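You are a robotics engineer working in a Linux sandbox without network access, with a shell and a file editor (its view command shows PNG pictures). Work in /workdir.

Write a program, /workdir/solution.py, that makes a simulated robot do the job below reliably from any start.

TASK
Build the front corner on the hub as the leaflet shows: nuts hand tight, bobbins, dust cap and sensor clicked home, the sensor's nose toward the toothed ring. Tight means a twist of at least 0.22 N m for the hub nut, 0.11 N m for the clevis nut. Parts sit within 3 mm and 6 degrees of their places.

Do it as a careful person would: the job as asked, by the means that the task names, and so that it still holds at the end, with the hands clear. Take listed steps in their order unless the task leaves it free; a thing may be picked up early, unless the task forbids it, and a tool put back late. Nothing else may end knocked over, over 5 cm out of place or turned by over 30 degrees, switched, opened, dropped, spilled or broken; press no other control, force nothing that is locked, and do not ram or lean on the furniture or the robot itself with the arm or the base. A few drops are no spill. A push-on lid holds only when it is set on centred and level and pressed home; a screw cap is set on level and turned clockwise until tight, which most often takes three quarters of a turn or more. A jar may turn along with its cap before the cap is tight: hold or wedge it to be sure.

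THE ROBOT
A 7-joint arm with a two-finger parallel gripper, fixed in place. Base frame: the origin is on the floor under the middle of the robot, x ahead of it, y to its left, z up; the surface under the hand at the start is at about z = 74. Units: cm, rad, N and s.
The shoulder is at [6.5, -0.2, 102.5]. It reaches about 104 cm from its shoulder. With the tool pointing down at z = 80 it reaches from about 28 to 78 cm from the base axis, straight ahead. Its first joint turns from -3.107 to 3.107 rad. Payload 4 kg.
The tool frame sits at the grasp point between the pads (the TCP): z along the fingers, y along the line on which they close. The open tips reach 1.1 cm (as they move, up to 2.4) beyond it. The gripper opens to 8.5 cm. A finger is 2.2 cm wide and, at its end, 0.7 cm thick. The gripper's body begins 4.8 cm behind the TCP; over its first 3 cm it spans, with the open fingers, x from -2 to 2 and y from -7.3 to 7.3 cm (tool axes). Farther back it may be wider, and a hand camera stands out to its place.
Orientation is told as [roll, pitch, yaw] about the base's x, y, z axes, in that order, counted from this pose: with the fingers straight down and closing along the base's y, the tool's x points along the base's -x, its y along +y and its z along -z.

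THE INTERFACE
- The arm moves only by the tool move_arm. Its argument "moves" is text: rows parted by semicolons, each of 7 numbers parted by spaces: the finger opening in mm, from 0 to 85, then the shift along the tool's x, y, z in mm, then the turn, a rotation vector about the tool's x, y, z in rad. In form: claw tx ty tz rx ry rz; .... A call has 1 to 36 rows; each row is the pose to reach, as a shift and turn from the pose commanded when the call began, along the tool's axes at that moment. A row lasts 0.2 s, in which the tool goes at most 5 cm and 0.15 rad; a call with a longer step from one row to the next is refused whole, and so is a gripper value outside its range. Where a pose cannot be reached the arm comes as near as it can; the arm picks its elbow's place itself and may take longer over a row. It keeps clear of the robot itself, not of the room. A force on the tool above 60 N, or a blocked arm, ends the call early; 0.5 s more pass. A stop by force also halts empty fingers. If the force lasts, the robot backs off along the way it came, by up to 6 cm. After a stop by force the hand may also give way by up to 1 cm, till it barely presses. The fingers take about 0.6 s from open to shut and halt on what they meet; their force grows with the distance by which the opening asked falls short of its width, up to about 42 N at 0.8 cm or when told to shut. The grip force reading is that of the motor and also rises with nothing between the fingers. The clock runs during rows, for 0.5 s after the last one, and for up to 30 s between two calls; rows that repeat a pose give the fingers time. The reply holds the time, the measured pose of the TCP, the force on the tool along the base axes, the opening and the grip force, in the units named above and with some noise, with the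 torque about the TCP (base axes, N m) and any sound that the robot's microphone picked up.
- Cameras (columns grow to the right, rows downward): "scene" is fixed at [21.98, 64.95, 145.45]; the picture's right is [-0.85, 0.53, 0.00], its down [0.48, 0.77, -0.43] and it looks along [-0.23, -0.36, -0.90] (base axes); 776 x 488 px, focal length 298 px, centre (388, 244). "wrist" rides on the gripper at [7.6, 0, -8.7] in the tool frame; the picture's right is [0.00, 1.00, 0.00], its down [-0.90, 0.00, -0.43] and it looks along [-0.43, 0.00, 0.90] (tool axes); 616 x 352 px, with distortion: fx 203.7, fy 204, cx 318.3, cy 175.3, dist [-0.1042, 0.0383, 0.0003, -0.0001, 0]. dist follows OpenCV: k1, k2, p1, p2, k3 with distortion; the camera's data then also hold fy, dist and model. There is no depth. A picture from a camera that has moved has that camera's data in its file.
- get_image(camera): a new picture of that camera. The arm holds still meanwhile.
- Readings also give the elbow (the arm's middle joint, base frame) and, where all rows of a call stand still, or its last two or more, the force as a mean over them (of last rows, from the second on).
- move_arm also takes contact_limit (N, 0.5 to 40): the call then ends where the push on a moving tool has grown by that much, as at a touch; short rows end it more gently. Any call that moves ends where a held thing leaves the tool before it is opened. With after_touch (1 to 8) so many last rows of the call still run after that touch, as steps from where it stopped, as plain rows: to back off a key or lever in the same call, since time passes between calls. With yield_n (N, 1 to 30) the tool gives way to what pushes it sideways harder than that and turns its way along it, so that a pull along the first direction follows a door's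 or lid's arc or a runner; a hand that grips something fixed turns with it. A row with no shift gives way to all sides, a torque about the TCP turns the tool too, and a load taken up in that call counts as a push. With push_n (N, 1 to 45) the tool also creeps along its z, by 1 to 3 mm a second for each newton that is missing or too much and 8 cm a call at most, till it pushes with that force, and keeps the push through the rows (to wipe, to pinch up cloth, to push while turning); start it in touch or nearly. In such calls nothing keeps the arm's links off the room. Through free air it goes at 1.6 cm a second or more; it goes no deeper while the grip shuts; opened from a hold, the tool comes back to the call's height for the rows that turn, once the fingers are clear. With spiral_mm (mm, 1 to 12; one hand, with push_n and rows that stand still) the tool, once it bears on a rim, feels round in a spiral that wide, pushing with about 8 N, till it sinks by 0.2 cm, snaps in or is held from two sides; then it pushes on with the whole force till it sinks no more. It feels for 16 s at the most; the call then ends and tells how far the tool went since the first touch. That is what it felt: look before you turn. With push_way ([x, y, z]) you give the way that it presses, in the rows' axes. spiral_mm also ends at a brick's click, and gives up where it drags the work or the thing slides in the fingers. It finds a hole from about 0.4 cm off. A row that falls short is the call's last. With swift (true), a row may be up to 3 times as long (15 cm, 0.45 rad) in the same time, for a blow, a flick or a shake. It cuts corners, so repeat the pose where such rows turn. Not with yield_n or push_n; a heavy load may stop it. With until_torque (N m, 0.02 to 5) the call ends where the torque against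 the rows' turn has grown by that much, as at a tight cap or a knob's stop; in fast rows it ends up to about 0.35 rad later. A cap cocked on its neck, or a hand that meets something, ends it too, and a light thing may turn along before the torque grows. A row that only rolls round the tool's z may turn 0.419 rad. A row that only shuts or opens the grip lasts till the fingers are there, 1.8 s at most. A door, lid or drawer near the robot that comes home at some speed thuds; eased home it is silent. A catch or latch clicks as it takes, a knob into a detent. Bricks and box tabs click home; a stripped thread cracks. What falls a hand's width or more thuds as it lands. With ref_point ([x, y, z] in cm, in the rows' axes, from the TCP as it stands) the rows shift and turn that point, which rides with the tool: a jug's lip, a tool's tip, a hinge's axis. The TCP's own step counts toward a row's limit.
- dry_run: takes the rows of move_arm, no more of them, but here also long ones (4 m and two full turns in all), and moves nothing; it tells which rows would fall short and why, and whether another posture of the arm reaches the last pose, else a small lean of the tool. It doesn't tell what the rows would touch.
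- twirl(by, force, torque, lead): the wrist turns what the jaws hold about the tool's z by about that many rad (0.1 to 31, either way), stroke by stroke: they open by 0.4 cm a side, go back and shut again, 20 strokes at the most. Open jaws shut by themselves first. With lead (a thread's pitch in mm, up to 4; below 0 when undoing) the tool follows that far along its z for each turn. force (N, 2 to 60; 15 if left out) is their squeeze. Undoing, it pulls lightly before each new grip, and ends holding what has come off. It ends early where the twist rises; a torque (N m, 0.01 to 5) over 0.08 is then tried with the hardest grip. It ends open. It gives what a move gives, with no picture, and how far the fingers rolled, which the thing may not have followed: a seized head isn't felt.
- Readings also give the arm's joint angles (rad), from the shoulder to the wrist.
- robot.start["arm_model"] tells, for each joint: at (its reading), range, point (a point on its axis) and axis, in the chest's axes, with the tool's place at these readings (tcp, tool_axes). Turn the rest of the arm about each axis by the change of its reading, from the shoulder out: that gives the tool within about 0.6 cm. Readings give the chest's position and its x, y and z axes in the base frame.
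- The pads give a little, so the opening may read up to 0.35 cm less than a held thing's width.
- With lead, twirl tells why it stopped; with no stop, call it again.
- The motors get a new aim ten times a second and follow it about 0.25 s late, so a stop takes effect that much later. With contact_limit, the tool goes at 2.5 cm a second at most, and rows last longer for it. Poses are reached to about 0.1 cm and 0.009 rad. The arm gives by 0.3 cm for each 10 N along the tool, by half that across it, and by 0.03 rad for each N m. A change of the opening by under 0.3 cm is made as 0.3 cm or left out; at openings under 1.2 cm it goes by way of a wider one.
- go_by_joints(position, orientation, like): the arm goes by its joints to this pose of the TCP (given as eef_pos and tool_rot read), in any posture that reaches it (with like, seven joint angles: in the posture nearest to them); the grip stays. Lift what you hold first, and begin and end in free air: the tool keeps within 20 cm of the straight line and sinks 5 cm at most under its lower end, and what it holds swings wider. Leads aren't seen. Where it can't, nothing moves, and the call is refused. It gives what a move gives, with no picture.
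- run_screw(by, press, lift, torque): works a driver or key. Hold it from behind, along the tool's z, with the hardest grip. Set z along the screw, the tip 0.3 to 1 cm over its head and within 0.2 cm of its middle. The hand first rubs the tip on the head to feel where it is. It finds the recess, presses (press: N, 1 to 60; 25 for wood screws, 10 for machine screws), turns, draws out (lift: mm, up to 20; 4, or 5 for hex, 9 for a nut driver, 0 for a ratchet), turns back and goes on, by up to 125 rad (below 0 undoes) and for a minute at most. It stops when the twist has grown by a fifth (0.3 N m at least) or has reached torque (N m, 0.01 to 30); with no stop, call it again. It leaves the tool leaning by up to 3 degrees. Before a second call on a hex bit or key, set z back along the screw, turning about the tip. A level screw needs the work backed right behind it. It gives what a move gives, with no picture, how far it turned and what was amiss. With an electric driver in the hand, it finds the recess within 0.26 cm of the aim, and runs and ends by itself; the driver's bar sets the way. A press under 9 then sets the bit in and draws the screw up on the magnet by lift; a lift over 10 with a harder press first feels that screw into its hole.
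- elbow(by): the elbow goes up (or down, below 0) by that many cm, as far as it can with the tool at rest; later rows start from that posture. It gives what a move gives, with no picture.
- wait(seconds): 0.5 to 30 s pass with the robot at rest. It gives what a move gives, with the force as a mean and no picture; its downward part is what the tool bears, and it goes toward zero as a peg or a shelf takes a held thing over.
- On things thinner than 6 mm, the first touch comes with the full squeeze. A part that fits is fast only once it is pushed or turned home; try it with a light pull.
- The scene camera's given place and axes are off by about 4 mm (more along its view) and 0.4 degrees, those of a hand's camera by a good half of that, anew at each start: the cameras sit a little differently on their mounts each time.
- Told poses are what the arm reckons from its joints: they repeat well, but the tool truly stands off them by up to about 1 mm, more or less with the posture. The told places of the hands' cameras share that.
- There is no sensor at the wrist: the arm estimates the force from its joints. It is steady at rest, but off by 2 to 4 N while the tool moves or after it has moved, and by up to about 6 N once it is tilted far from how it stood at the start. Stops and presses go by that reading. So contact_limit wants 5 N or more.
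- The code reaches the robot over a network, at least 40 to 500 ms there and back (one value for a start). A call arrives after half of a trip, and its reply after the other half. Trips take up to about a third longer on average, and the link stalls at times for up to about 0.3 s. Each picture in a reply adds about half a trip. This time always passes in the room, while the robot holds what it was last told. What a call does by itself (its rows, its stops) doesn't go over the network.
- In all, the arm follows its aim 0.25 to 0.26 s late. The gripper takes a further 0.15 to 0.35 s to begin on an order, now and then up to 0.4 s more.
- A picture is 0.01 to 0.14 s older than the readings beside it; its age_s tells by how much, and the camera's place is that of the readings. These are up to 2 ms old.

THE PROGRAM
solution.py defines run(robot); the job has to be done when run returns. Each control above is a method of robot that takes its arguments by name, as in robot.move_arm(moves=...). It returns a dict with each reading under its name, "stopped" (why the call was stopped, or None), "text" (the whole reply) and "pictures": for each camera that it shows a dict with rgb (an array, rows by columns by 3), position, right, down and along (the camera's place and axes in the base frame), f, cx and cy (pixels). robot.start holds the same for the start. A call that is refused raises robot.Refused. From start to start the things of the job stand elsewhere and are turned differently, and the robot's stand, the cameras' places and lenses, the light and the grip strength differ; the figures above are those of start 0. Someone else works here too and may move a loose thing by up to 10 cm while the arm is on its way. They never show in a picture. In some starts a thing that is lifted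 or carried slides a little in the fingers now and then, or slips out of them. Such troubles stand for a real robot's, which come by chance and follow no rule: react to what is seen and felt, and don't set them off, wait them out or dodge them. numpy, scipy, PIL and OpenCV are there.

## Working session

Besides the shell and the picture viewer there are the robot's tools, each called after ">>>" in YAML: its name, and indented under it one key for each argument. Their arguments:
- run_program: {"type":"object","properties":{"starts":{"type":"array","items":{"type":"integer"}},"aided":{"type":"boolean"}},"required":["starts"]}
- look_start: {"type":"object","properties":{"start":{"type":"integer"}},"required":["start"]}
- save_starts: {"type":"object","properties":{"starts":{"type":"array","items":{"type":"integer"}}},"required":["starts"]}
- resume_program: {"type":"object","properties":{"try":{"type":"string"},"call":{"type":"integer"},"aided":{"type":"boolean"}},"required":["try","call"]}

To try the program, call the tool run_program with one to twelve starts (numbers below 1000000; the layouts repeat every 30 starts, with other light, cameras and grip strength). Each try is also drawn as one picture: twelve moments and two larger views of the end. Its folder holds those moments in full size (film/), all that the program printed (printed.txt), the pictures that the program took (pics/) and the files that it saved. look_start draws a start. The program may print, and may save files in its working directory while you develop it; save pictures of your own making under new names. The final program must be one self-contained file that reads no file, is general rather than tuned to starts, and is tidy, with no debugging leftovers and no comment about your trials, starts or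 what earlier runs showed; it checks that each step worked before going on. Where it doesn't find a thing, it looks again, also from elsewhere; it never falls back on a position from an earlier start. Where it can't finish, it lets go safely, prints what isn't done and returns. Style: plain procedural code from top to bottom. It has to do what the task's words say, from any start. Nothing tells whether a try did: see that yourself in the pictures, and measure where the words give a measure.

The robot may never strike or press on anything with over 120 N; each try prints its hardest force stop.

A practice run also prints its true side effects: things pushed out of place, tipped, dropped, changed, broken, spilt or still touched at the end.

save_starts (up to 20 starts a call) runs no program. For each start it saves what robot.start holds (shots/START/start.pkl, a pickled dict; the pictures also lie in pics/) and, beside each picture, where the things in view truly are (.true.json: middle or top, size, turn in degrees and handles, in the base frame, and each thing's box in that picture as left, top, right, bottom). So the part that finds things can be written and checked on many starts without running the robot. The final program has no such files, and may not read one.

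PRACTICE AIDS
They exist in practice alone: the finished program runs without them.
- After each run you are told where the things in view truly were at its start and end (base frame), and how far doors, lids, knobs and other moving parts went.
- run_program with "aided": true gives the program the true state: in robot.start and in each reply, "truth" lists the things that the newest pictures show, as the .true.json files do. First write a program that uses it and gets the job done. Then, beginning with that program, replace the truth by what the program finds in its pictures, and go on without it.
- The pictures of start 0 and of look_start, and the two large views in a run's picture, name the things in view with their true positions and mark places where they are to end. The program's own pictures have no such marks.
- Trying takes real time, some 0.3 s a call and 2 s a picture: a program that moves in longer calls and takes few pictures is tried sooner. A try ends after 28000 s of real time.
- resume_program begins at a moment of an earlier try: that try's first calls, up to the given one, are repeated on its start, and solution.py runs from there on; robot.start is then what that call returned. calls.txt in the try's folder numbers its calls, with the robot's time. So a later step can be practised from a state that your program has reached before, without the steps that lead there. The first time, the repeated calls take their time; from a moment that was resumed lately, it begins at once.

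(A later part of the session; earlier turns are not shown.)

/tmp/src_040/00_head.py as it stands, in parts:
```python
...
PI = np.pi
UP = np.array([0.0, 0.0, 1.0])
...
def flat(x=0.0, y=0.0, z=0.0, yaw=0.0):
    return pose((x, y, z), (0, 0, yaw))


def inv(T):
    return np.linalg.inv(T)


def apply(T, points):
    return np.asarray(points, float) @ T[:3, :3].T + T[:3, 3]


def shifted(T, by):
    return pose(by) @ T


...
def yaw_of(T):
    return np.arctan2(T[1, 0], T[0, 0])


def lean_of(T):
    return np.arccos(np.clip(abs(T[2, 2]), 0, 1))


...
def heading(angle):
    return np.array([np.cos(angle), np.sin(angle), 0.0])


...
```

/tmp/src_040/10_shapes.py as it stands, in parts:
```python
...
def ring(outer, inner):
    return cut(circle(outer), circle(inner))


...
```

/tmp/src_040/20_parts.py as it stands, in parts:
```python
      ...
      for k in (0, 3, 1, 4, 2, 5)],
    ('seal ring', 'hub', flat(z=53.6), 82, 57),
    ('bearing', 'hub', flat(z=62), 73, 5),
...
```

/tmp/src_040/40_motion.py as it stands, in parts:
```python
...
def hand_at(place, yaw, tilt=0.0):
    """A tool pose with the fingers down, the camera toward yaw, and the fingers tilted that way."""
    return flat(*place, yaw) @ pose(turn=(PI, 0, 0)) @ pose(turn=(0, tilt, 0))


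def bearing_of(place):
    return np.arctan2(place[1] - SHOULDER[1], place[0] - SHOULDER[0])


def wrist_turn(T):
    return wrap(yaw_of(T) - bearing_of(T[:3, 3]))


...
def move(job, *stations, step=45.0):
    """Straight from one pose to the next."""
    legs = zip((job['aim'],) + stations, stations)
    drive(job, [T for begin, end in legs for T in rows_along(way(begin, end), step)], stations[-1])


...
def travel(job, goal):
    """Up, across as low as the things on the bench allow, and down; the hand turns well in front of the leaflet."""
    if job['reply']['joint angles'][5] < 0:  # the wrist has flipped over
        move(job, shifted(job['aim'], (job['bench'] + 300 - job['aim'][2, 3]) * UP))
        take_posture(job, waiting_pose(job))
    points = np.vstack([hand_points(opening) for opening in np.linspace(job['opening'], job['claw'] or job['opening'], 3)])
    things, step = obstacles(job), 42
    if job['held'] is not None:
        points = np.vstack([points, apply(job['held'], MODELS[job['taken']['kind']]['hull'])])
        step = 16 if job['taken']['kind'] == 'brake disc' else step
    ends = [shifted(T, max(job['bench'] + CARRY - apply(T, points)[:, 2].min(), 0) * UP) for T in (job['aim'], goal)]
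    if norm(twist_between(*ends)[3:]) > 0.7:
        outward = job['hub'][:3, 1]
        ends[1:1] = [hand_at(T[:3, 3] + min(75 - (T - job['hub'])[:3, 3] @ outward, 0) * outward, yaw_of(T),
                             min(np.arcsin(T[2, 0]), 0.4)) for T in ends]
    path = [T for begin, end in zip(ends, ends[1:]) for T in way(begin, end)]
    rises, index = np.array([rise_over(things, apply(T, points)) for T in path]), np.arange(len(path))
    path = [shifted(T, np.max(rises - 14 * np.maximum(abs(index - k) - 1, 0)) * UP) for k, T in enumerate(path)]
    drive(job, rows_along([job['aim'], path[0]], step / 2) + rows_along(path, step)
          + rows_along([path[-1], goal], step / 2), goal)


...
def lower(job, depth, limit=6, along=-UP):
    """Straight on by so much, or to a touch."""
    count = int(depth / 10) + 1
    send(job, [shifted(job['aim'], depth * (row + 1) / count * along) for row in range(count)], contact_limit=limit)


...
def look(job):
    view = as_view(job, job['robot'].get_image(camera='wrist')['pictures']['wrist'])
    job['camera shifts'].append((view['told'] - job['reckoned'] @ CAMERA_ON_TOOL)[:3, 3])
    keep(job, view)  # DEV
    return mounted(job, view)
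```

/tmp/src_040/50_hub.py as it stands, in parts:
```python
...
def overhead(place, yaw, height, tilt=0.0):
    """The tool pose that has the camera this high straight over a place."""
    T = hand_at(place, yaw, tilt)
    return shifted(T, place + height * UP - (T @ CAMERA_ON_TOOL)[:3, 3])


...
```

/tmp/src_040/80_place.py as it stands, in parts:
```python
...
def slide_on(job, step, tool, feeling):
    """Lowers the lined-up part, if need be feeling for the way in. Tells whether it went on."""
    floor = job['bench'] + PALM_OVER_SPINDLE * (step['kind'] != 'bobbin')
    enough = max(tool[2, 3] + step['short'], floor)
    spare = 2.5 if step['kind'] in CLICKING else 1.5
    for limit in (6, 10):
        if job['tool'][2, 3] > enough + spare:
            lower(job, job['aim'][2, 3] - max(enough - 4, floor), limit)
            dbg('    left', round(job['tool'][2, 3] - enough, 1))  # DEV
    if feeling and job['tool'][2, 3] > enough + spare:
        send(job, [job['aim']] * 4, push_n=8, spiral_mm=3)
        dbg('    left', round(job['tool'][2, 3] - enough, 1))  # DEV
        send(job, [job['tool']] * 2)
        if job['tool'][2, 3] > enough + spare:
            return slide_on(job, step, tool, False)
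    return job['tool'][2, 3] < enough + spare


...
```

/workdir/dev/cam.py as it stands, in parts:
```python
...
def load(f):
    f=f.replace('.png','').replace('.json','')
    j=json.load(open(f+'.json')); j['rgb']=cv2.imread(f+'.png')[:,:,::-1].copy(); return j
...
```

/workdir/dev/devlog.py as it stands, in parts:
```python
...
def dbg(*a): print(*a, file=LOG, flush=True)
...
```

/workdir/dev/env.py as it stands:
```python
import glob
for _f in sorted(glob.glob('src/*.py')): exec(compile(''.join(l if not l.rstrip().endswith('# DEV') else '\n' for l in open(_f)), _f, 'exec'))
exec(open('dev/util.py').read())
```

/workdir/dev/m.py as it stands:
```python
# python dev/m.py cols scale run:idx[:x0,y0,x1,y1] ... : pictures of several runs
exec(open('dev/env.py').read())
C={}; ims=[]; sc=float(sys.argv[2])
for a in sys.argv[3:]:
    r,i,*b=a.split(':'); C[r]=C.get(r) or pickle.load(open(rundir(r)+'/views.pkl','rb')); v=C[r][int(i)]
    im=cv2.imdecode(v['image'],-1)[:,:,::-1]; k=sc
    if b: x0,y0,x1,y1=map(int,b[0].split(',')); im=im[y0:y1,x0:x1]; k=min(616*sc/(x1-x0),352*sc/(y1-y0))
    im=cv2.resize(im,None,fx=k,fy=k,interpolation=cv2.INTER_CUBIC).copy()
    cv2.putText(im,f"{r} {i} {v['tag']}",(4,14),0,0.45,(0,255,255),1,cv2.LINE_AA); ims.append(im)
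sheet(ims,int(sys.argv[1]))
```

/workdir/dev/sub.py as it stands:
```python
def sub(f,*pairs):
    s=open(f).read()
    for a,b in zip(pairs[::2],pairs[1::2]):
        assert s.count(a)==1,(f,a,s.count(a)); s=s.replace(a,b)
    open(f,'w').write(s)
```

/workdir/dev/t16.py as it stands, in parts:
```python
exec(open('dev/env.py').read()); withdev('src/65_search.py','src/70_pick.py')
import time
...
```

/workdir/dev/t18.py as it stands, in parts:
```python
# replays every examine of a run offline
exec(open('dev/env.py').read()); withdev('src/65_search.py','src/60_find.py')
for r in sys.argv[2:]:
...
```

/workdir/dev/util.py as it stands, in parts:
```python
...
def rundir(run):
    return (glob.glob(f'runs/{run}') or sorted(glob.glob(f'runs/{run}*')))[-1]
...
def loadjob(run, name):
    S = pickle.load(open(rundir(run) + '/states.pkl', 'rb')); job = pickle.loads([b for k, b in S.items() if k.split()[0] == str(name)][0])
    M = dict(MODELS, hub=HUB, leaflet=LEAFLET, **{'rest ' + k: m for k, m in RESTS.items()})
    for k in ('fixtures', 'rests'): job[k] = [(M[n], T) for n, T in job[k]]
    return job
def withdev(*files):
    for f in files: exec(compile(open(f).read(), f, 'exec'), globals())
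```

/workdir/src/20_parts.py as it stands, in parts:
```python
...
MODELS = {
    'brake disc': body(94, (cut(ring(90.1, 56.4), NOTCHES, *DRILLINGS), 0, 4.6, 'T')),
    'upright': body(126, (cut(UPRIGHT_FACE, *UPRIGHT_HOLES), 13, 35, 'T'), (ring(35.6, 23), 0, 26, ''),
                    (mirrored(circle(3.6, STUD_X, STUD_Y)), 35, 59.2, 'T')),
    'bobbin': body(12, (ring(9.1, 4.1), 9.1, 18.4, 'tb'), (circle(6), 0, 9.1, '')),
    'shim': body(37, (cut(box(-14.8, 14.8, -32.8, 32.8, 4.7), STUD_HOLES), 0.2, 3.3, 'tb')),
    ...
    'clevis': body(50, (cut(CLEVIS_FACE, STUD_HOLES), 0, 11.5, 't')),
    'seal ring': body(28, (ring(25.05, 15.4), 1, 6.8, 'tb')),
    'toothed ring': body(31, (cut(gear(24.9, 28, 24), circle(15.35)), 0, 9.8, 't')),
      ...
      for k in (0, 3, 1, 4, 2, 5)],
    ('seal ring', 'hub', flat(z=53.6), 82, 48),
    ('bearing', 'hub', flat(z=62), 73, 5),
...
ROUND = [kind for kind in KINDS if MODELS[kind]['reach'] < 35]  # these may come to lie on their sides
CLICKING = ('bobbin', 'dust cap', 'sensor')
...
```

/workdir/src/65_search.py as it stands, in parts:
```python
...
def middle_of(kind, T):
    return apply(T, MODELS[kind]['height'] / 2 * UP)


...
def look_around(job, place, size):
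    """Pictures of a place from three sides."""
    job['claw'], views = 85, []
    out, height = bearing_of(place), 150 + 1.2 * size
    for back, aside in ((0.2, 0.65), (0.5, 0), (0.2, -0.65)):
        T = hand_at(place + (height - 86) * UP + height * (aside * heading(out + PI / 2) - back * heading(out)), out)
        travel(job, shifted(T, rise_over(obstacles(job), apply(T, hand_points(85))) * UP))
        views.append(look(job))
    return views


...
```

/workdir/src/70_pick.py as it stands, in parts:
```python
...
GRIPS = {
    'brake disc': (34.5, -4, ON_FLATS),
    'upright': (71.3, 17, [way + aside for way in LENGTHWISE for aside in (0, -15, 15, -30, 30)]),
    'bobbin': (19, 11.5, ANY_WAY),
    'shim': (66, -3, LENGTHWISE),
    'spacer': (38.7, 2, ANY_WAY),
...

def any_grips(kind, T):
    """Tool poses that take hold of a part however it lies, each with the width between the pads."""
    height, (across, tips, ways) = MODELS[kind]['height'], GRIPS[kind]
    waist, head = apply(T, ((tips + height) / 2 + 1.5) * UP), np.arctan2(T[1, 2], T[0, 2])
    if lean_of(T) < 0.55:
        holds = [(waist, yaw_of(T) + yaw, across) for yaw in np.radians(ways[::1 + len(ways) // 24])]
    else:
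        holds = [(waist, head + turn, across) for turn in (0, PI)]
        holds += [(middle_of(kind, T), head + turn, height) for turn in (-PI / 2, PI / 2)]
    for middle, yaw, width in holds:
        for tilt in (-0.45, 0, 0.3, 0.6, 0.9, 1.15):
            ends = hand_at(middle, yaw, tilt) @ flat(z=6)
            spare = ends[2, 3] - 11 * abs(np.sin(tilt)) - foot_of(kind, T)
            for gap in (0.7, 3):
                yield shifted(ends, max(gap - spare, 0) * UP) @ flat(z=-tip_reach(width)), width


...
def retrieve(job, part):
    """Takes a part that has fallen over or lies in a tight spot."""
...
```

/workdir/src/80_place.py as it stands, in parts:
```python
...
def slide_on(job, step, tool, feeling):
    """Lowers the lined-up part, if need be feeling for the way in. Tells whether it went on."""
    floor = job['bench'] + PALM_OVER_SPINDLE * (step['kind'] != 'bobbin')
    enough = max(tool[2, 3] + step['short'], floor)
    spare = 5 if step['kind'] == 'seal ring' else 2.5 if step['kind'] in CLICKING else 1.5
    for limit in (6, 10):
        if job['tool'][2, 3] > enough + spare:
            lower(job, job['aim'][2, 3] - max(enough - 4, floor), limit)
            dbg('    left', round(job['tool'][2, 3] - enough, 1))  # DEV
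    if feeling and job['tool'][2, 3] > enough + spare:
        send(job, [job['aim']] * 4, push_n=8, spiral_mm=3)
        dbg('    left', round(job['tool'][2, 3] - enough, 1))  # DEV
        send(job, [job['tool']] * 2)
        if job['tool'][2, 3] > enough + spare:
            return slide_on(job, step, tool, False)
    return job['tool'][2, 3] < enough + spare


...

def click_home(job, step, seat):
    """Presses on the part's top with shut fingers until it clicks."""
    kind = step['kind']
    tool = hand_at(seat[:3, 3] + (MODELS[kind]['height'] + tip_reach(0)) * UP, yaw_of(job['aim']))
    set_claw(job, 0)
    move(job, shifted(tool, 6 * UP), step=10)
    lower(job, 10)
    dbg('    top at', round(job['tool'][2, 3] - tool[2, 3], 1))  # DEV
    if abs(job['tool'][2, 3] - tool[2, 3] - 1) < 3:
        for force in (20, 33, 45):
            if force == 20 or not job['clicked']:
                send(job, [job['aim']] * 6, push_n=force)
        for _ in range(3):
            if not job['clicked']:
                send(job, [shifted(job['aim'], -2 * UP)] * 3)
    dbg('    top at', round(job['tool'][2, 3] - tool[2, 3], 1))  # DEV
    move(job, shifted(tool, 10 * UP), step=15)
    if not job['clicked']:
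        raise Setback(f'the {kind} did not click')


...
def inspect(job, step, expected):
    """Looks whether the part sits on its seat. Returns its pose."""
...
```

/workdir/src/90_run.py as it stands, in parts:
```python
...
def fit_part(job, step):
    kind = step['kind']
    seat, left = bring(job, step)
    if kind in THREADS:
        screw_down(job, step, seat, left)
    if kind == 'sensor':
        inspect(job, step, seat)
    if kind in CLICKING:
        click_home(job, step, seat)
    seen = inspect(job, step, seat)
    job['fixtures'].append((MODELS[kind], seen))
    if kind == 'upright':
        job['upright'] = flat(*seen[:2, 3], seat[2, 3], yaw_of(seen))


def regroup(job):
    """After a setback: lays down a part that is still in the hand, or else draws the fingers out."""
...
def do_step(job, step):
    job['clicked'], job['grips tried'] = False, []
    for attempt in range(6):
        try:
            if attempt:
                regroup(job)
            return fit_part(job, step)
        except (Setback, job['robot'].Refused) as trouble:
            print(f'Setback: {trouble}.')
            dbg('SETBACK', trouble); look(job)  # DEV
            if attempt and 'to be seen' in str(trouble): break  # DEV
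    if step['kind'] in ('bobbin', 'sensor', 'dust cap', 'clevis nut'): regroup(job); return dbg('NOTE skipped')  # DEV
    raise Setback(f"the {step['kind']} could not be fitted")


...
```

```bash
cd /workdir && python3 - <<'E'
import sys; sys.path.insert(0,'dev')
from sub import sub
sub('src/20_parts.py',"('seal ring', 'hub', flat(z=53.6), 82, 48)","('seal ring', 'hub', flat(z=53.6), 82, 57)",
"ring(25.05, 15.4)","ring(24.9, 15.3)")
sub('src/80_place.py',
"""    spare = 5 if step['kind'] == 'seal ring' else 2.5 if step['kind'] in CLICKING else 1.5
""","""    spare = 2.5 if step['kind'] in CLICKING else 1.5
""",
"""def click_home(""",'''def push_down(job, seat):
    """Runs the fingertips down both sides of the spindle: the seal ring may hang there, cocked about its grip."""
    turn = wrist_turn(job['aim'])
    tool = hand_at(seat[:3, 3] + 110 * UP, yaw_of(job['aim']) - np.copysign(PI / 2, turn))
    job['claw'] = 35
    move(job, shifted(tool, 4 * UP), tool)
    lower(job, 52, 15)
    dbg('    left', round(job['tool'][2, 3] - tool[2, 3] + 52, 1))  # DEV
    move(job, tool, step=20)


def click_home(''')
sub('src/90_run.py',"""    if kind == 'sensor':
""","""    if kind == 'seal ring':
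        push_down(job, job['hub'] @ step['seat'])
    if kind == 'sensor':
""")
E
cat dev/mk.py; ./G 042_start58 222 236 150; ./G 042_start50 255 262 150
```

```text
# python dev/mk.py run state script : solution.py that resumes from a snapshot
import sys, pickle, base64, glob, os
run = (glob.glob(f'runs/{sys.argv[1]}') or sorted(glob.glob(f'runs/{sys.argv[1]}*')))[-1]
blob = [b for k, b in pickle.load(open(run + '/states.pkl', 'rb')).items() if sys.argv[2] in (k, k.split()[0])][0]
open('/tmp/blob.py', 'w').write(f'BLOB = {base64.b64encode(blob)!r}\n')
os.system('bash build.sh dev /tmp/blob.py ' + ' '.join(sys.argv[3:]))
print('try', os.path.basename(run), 'call', pickle.loads(blob)['calls'] - 1)
 held seal ring 0.85 [ 0.7 -0.18 -1.07 -3.04 24.39 29.4 ] [ 0.06 -0.18 23.11]
 closely 0.82 [-0.17 -0.24 -0.02 0.22 5.19 -4.22]
 base 0.97 [-0.18 -0.59 -0.29 0.74]
 off [-0.26 0.84 14.91 8.18 -4.84 3.01]
 #223 t=409 drive<move p=0.0,0.8,162.2 w=0.01 F=-0.4,-0.3,-1.3 M=-0.08,-0.03,0.08 o=43.1 g=1 q=-0.5,1.1,0.4,1.3,-0.2 
 miss [ 0.22 0.33 -0.28 -0.29 3.65 2.97]
 #224 t=411 lower<slide_on p=0.1,0.7,132.0 w=0.01 F=0.4,0.5,-0.9 M=-0.06,0.11,0.04 o=48.8 g=22 q=-0.5,1.2,0.4,1.2,-0.2 stopped in row 5: touch
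 left 6.5
 #225 t=412 lower<slide_on p=0.1,1.4,129.7 w=0.02 F=1.0,0.8,-2.1 M=0.01,0.24,0.03 o=48.4 g=20 q=-0.5,1.2,0.4,1.2,-0.2 stopped in row 2: touch
 left 4.2
 #226 t=414 set_claw<let_go p=0.1,0.9,130.6 w=0.02 F=0.8,-0.4,-1.2 M=-0.09,0.13,0.01 o=57.6 g=0 q=-0.5,1.2,0.4,1.2,-0.2 
 #227 t=416 drive<move p=-0.1,0.7,158.8 w=0.02 F=0.1,-0.2,-1.9 M=-0.04,0.18,-0.04 o=57.6 g=0 q=-0.5,1.1,0.4,1.2,-0.2 
 #228 t=417 drive<move p=0.2,1.1,164.9 w=0.02 F=0.3,-0.7,-0.5 M=-0.07,0.14,-0.03 o=57.6 g=0 q=-0.5,1.1,0.4,1.3,-0.2 
RES seal ring 0.21 [ 1.56 -0.35 6.58] lean 0.005 yaw -0.001 colour 0.53
 #230 t=420 drive<travel p=-119.8,-36.2,150.6 w=-0.21 F=1.2,0.8,-0.9 M=-0.18,0.24,-0.07 o=85.1 g=0 q=-0.5,1.3,0.4,1.2,-0.5 
 #232 t=422 drive<travel p=-1.6,-92.4,150.8 w=-0.01 F=0.6,-0.4,-0.2 M=-0.06,0.11,-0.01 o=85.1 g=0 q=-0.5,1.6,0.4,1.0,-0.3 
 #234 t=424 drive<travel p=118.4,-38.1,151.2 w=0.21 F=0.5,-0.9,-0.3 M=-0.05,0.13,-0.10 o=85.1 g=0 q=-0.5,1.3,0.4,1.2,-0.0 
RES seal ring 0.31 [-0.86 -0.19 3.39] lean 0.101 yaw -0.001 colour 0.47
SETBACK the seal ring does not sit on its seat
 #255 t=462 lower<slide_on p=-0.4,0.4,131.4 w=-0.10 F=1.3,0.4,-0.1 M=0.01,0.11,-0.04 o=49.0 g=16 q=-1.1,1.6,0.9,1.2,-0.8 stopped in row 5: touch
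 left 6.2
 #256 t=463 lower<slide_on p=-0.2,0.6,130.7 w=-0.10 F=0.6,0.9,0.2 M=0.02,0.18,-0.16 o=49.0 g=16 q=-1.1,1.6,0.9,1.2,-0.8 stopped in row 2: touch
 left 5.5
 #257 t=465 drive<move p=0.2,0.7,167.2 w=-0.10 F=0.5,0.2,0.8 M=-0.06,0.15,-0.22 o=43.6 g=2 q=-1.1,1.5,0.8,1.3,-0.7 stopped in row 7: the held thing le
SETBACK the seal ring slipped out of the fingers
 #259 t=466 set_claw<regroup p=0.2,0.6,167.1 w=-0.10 F=0.5,0.2,1.1 M=-0.06,0.13,-0.22 o=51.1 g=0 q=-1.1,1.5,0.8,1.3,-0.7 
 #260 t=468 drive<move p=0.7,0.7,197.5 w=-0.10 F=0.4,-0.0,0.5 M=-0.03,0.13,-0.08 o=51.1 g=0 q=-1.2,1.5,0.8,1.3,-0.7 
 #261 t=470 drive<travel p=-116.1,-47.6,150.8 w=-0.26 F=-0.8,0.6,0.3 M=-0.18,0.02,-0.11 o=85.3 g=0 q=-1.1,1.6,0.8,1.2,-0.9 
```

```bash
cd /workdir && python3 - <<'E'
import sys; sys.path.insert(0,'dev')
from sub import sub
sub('src/40_motion.py',"""    if job['reply']['joint angles'][5] < 0:  # the wrist has flipped over
""","""    joints = job['reply']['joint angles']
    if joints[5] < 0 or (abs(joints[2]) > 1 and job['held'] is None):  # the wrist has flipped or the elbow swung out
""")
E
cat > /tmp/x.py <<'E'
STOP = 8
def do_step(job, step):
    seat = job['hub'] @ step['seat']; job['grips tried'] = []
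    look(job); push_down(job, seat); inspect(job, step, seat)
E
python3 dev/mk.py 042_start58 7 /tmp/x.py
```

```text
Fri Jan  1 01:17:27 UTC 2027
try 042_start58 call 214
```

>>> resume_program:
  try: "042_start58"
  call: 227

```text
start 58: the program ran to its end; ended at 433 s after 9 calls; force stops 0; side effects: none; picture: runs/043_start58/film.png
truly, at the start (base frame, cm): floating brake disc middle [28.5, 65.6, 75.8], turned -35.0 degrees; seal ring middle [21.9, 50.0, 74.4], turned -22.0 degrees; wheel bearing middle [34.6, 33.5, 74.6], turned -59.0 degrees; bearing spacer middle [44.0, 26.4, 74.7], turned -36.0 degrees; front upright middle [79.4, 21.7, 76.9], turned 105.0 degrees; wheel bearing middle [35.0, 47.4, 74.6], turned -164.0 degrees; toothed speed ring middle [50.2, 20.4, 74.5], turned 9.0 degrees; camber shim middle [72.6, 9.3, 75.3], turned 49.0 degrees; ball joint clevis middle [70.6, -5.5, 74.6], turned 180.0 degrees; drive bobbin middle [6.9, 56.8, 75.4], turned -34.0 degrees; drive bobbin middle [10.4, 54.5, 75.4], turned -34.0 degrees; drive bobbin middle [13.9, 52.2, 75.4], turned -34.0 degrees; drive bobbin middle [9.2, 60.3, 75.4], turned -34.0 degrees; drive bobbin middle [12.7, 58.0, 75.4], turned -34.0 degrees; drive bobbin middle [16.2, 55.7, 75.4], turned -34.0 degrees; hub nut middle [55.4, 12.6, 74.6], turned -21.0 degrees
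truly, at the end (base frame, cm): floating brake disc middle [48.1, 41.0, 78.4], turned -105.0 degrees; seal ring middle [48.1, 41.0, 79.8], turned -93.0 degrees; wheel bearing middle [34.6, 33.5, 74.6], turned -59.0 degrees; bearing spacer middle [44.0, 26.4, 74.7], turned -36.0 degrees; front upright middle [79.4, 21.7, 76.9], turned 105.0 degrees; wheel bearing middle [35.0, 47.4, 74.6], turned -164.0 degrees; toothed speed ring middle [50.2, 20.4, 74.5], turned 9.0 degrees; camber shim middle [72.6, 9.3, 75.3], turned 49.0 degrees; ball joint clevis middle [70.6, -5.5, 74.6], turned 180.0 degrees; drive bobbin middle [44.1, 37.1, 78.7], turned -139.0 degrees; drive bobbin middle [49.5, 35.6, 78.7], turned -18.0 degrees; drive bobbin middle [46.6, 46.4, 78.7], turned 26.0 degrees; drive bobbin middle [42.7, 42.5, 78.7], turned -33.0 degrees; drive bobbin middle [52.0, 45.0, 78.7], turned 71.0 degrees; drive bobbin middle [53.5, 39.6, 78.7], turned -34.0 degrees; hub nut middle [55.4, 12.6, 74.6], turned -21.0 degrees
Not fitted: bearing, spacer, upright, bearing, toothed ring, hub nut, dust cap, sensor, shim, clevis, clevis nut, clevis nut
```

```bash
cd /workdir; ./G 043_start58 0 999 160; ./P 042_start47 244 280; ./P 042_start50 339 355; ./P 042_start58 324 360; ./P 042_start48 518 528
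```

```text
 #0 t=416 p=482.3,410.1,899.1 w=0.02 F=-0.1,-0.2,-1.9 M=0.10,0.16,-0.04 o=57.6 g=0 q=-0.5,1.1,0.4,1.2,-0.2 
 #214 t=416 restore<prepare p=0.1,0.6,158.8 w=0.02 F=0.1,-0.2,-1.9 M=-0.04,0.18,-0.04 o=57.6 g=0 q=-0.5,1.1,0.4,1.2,-0.2 
== 7 seal ring: resume at call 214 real 259
 #216 t=420 drive<move p=-0.7,0.2,163.1 w=-1.56 F=-0.1,-0.9,-0.5 M=-0.04,0.11,-0.03 o=34.8 g=0 q=-0.1,1.2,0.1,1.2,-1.6 
 #217 t=423 lower<push_down p=0.2,0.3,110.6 w=-1.56 F=1.1,0.1,-0.2 M=-0.15,0.11,0.05 o=34.8 g=0 q=-0.1,1.2,0.1,1.1,-1.6 
 left -1.0
 #218 t=425 drive<move p=0.6,0.2,163.9 w=-1.56 F=0.8,-0.6,-0.5 M=-0.06,0.21,-0.03 o=34.8 g=0 q=-0.1,1.2,0.1,1.2,-1.6 
 #219 t=426 drive<move p=0.5,0.4,164.7 w=-1.56 F=0.5,0.1,-0.2 M=-0.16,0.18,-0.02 o=44.9 g=0 q=-0.1,1.2,0.1,1.2,-1.6 
RES seal ring 0.99 [-1.03 -0.17 -1.97] lean 0.004 yaw 0.0 colour 0.84
== 8 bearing: resume at call 220 real 266
 #221 t=427 set_claw<regroup p=0.5,0.4,164.6 w=-1.56 F=0.4,0.1,-0.2 M=-0.13,0.18,-0.04 o=52.8 g=0 q=-0.1,1.2,0.1,1.2,-1.6 
 #222 t=429 drive<move p=0.7,0.0,194.3 w=-1.56 F=0.6,0.1,-1.7 M=-0.13,0.12,-0.01 o=52.8 g=0 q=-0.1,1.1,0.1,1.3,-1.6 
 #223 t=433 drive<travel p=-1.1,-89.9,300.4 w=0.01 F=-0.2,0.1,-1.4 M=-0.09,-0.08,-0.09 o=85.1 g=0 q=-0.5,1.3,0.3,1.4,-0.2 
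#245=53:do_step #249=54:look_aro #251=55:look_aro #253=56:look_aro #255=57:look_aro #257=58:look_aro #259=59:look_aro #261=60:survey<l #263=61:survey<l #265=62:survey<l #267=63:survey<l #269=64:survey<l #271=65:survey<l #273=66:look_aro #275=67:look_aro #277=68:look_aro #279=69:look_aro 
#340=80:do_step #344=81:look_aro #346=82:look_aro #348=83:look_aro #350=84:look_aro #352=85:look_aro #354=86:look_aro 
#325=80:do_step #329=81:look_aro #331=82:look_aro #333=83:look_aro #335=84:look_aro #337=85:look_aro #339=86:look_aro #341=87:look_aro #343=88:look_aro #345=89:look_aro #347=90:survey<l #349=91:survey<l #351=92:survey<l #353=93:survey<l #355=94:survey<l #357=95:survey<l #359=96:look_aro 
#519=129:look_aro #521=130:look_aro #523=131:look_aro #525=132:look_aro #527=133:look_aro 
```

```bash
cd /workdir && python3 dev/m.py 3 0.95 043_start58:0 042_start47:67 042_start50:85 042_start58:88 042_start58:91 042_start48:132
```

```text
(no output)
```

View /workdir/view/a.jpg

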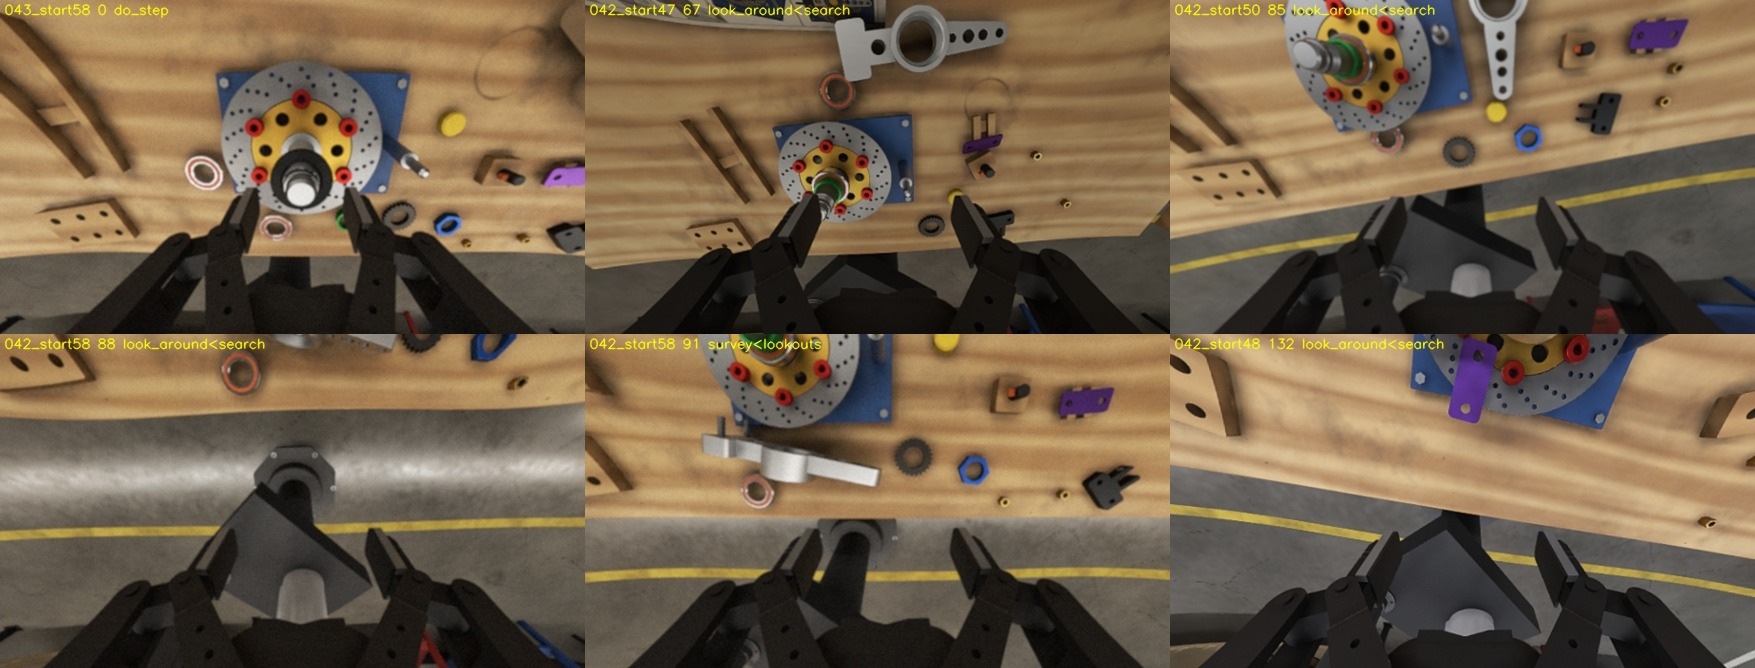

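```bash
cd /workdir && python3 - <<'E'
import sys; sys.path.insert(0,'dev')
from sub import sub
sub('src/65_search.py',"""    out, height = bearing_of(place), 150 + 1.2 * size
    for back, aside in ((0.2, 0.65), (0.5, 0), (0.2, -0.65)):
        T = hand_at(place + (height - 86) * UP + height * (aside * heading(out + PI / 2) - back * heading(out)), out)
""","""    out, height, tilt = bearing_of(place), 150 + 1.2 * size, np.clip((size - 20) / 200, 0, 0.45)
    for back, aside in ((0.2, 0.65), (0.5, 0), (0.2, -0.65)):
        T = overhead(apply(flat(*place, out), (76 - back * height, aside * height, 0)), out, height, tilt)
""")
sub('src/70_pick.py','''def any_grips(kind, T):
    """Tool poses that take hold of a part however it lies, each with the width between the pads."""
    height, (across, tips, ways) = MODELS[kind]['height'], GRIPS[kind]
    waist, head = apply(T, ((tips + height) / 2 + 1.5) * UP), np.arctan2(T[1, 2], T[0, 2])
    if lean_of(T) < 0.55:
        holds = [(waist, yaw_of(T) + yaw, across) for yaw in np.radians(ways[::1 + len(ways) // 24])]
    else:
        holds = [(waist, head + turn, across) for turn in (0, PI)]
        holds += [(middle_of(kind, T), head + turn, height) for turn in (-PI / 2, PI / 2)]
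    for middle, yaw, width in holds:
''','''def holds_on(kind, T):
    """Where a part can be held however it lies: the place, the yaw of the hand and the width between the pads."""
    height, (across, tips, ways) = MODELS[kind]['height'], GRIPS[kind]
    waist, head = apply(T, ((tips + height) / 2 + 1.5) * UP), np.arctan2(T[1, 2], T[0, 2])
    if kind not in ROUND:
        level = [side * axis for axis in T[:3, :3].T for side in (-1, 1) if abs(axis[2]) < 0.5]
        for frame in [flat(*middle_of(kind, T), np.arctan2(-x, y)) @ flat(by) for x, y, _ in level for by in (0, -18, 18)]:
            x, y, _ = apply(inv(frame) @ T, MODELS[kind]['hull']).T
            y = y[abs(x) < max(11, abs(x).min() + 1)]
            yield apply(frame, (0, (y.min() + y.max()) / 2, 0)), yaw_of(frame), np.ptp(y)
    elif lean_of(T) < 0.55:
        yield from [(waist, yaw_of(T) + yaw, across) for yaw in np.radians(ways[::1 + len(ways) // 24])]
    else:
        yield from [(waist, head + turn, across) for turn in (0, PI)]
        yield from [(middle_of(kind, T), head + turn, height) for turn in (-PI / 2, PI / 2)]


def any_grips(kind, T):
    """Tool poses at several tilts for each of those holds, with the width between the pads."""
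    for middle, yaw, width in holds_on(kind, T):
''')
sub('src/90_run.py',"""            if attempt and 'to be seen' in str(trouble): break  # DEV
    if step['kind'] in ('bobbin', 'sensor', 'dust cap', 'clevis nut'): regroup(job); return dbg('NOTE skipped')  # DEV
""","""            if attempt and 'to be seen' in str(trouble): break  # DEV
""")
E
cat > dev/t21.py <<'E'
exec(open('dev/env.py').read()); withdev('src/70_pick.py')
r='042_start48'; R=pickle.load(open(rundir(r)+'/views.pkl','rb')); job=loadjob(r,16); job['grips tried']=[]
job['loose']=[p for p in job['loose'] if p['kind']!='shim']
T=R[132]['fits'][-1][1]
def dbg(*a): print(*a)
def travel(job,g): print(apply(inv(job['hub']),g[:3,3])); raise SystemExit
retrieve(job,dict(kind='shim',pose=T,listed=False))
E
python3 dev/t21.py; bash build.sh dev
```

```text
NOTE retrieve 0.3 tilt 0.0 wrist -0.27 width 29.6
[-35.54 -88.36 131.31]
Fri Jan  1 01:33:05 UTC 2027
```

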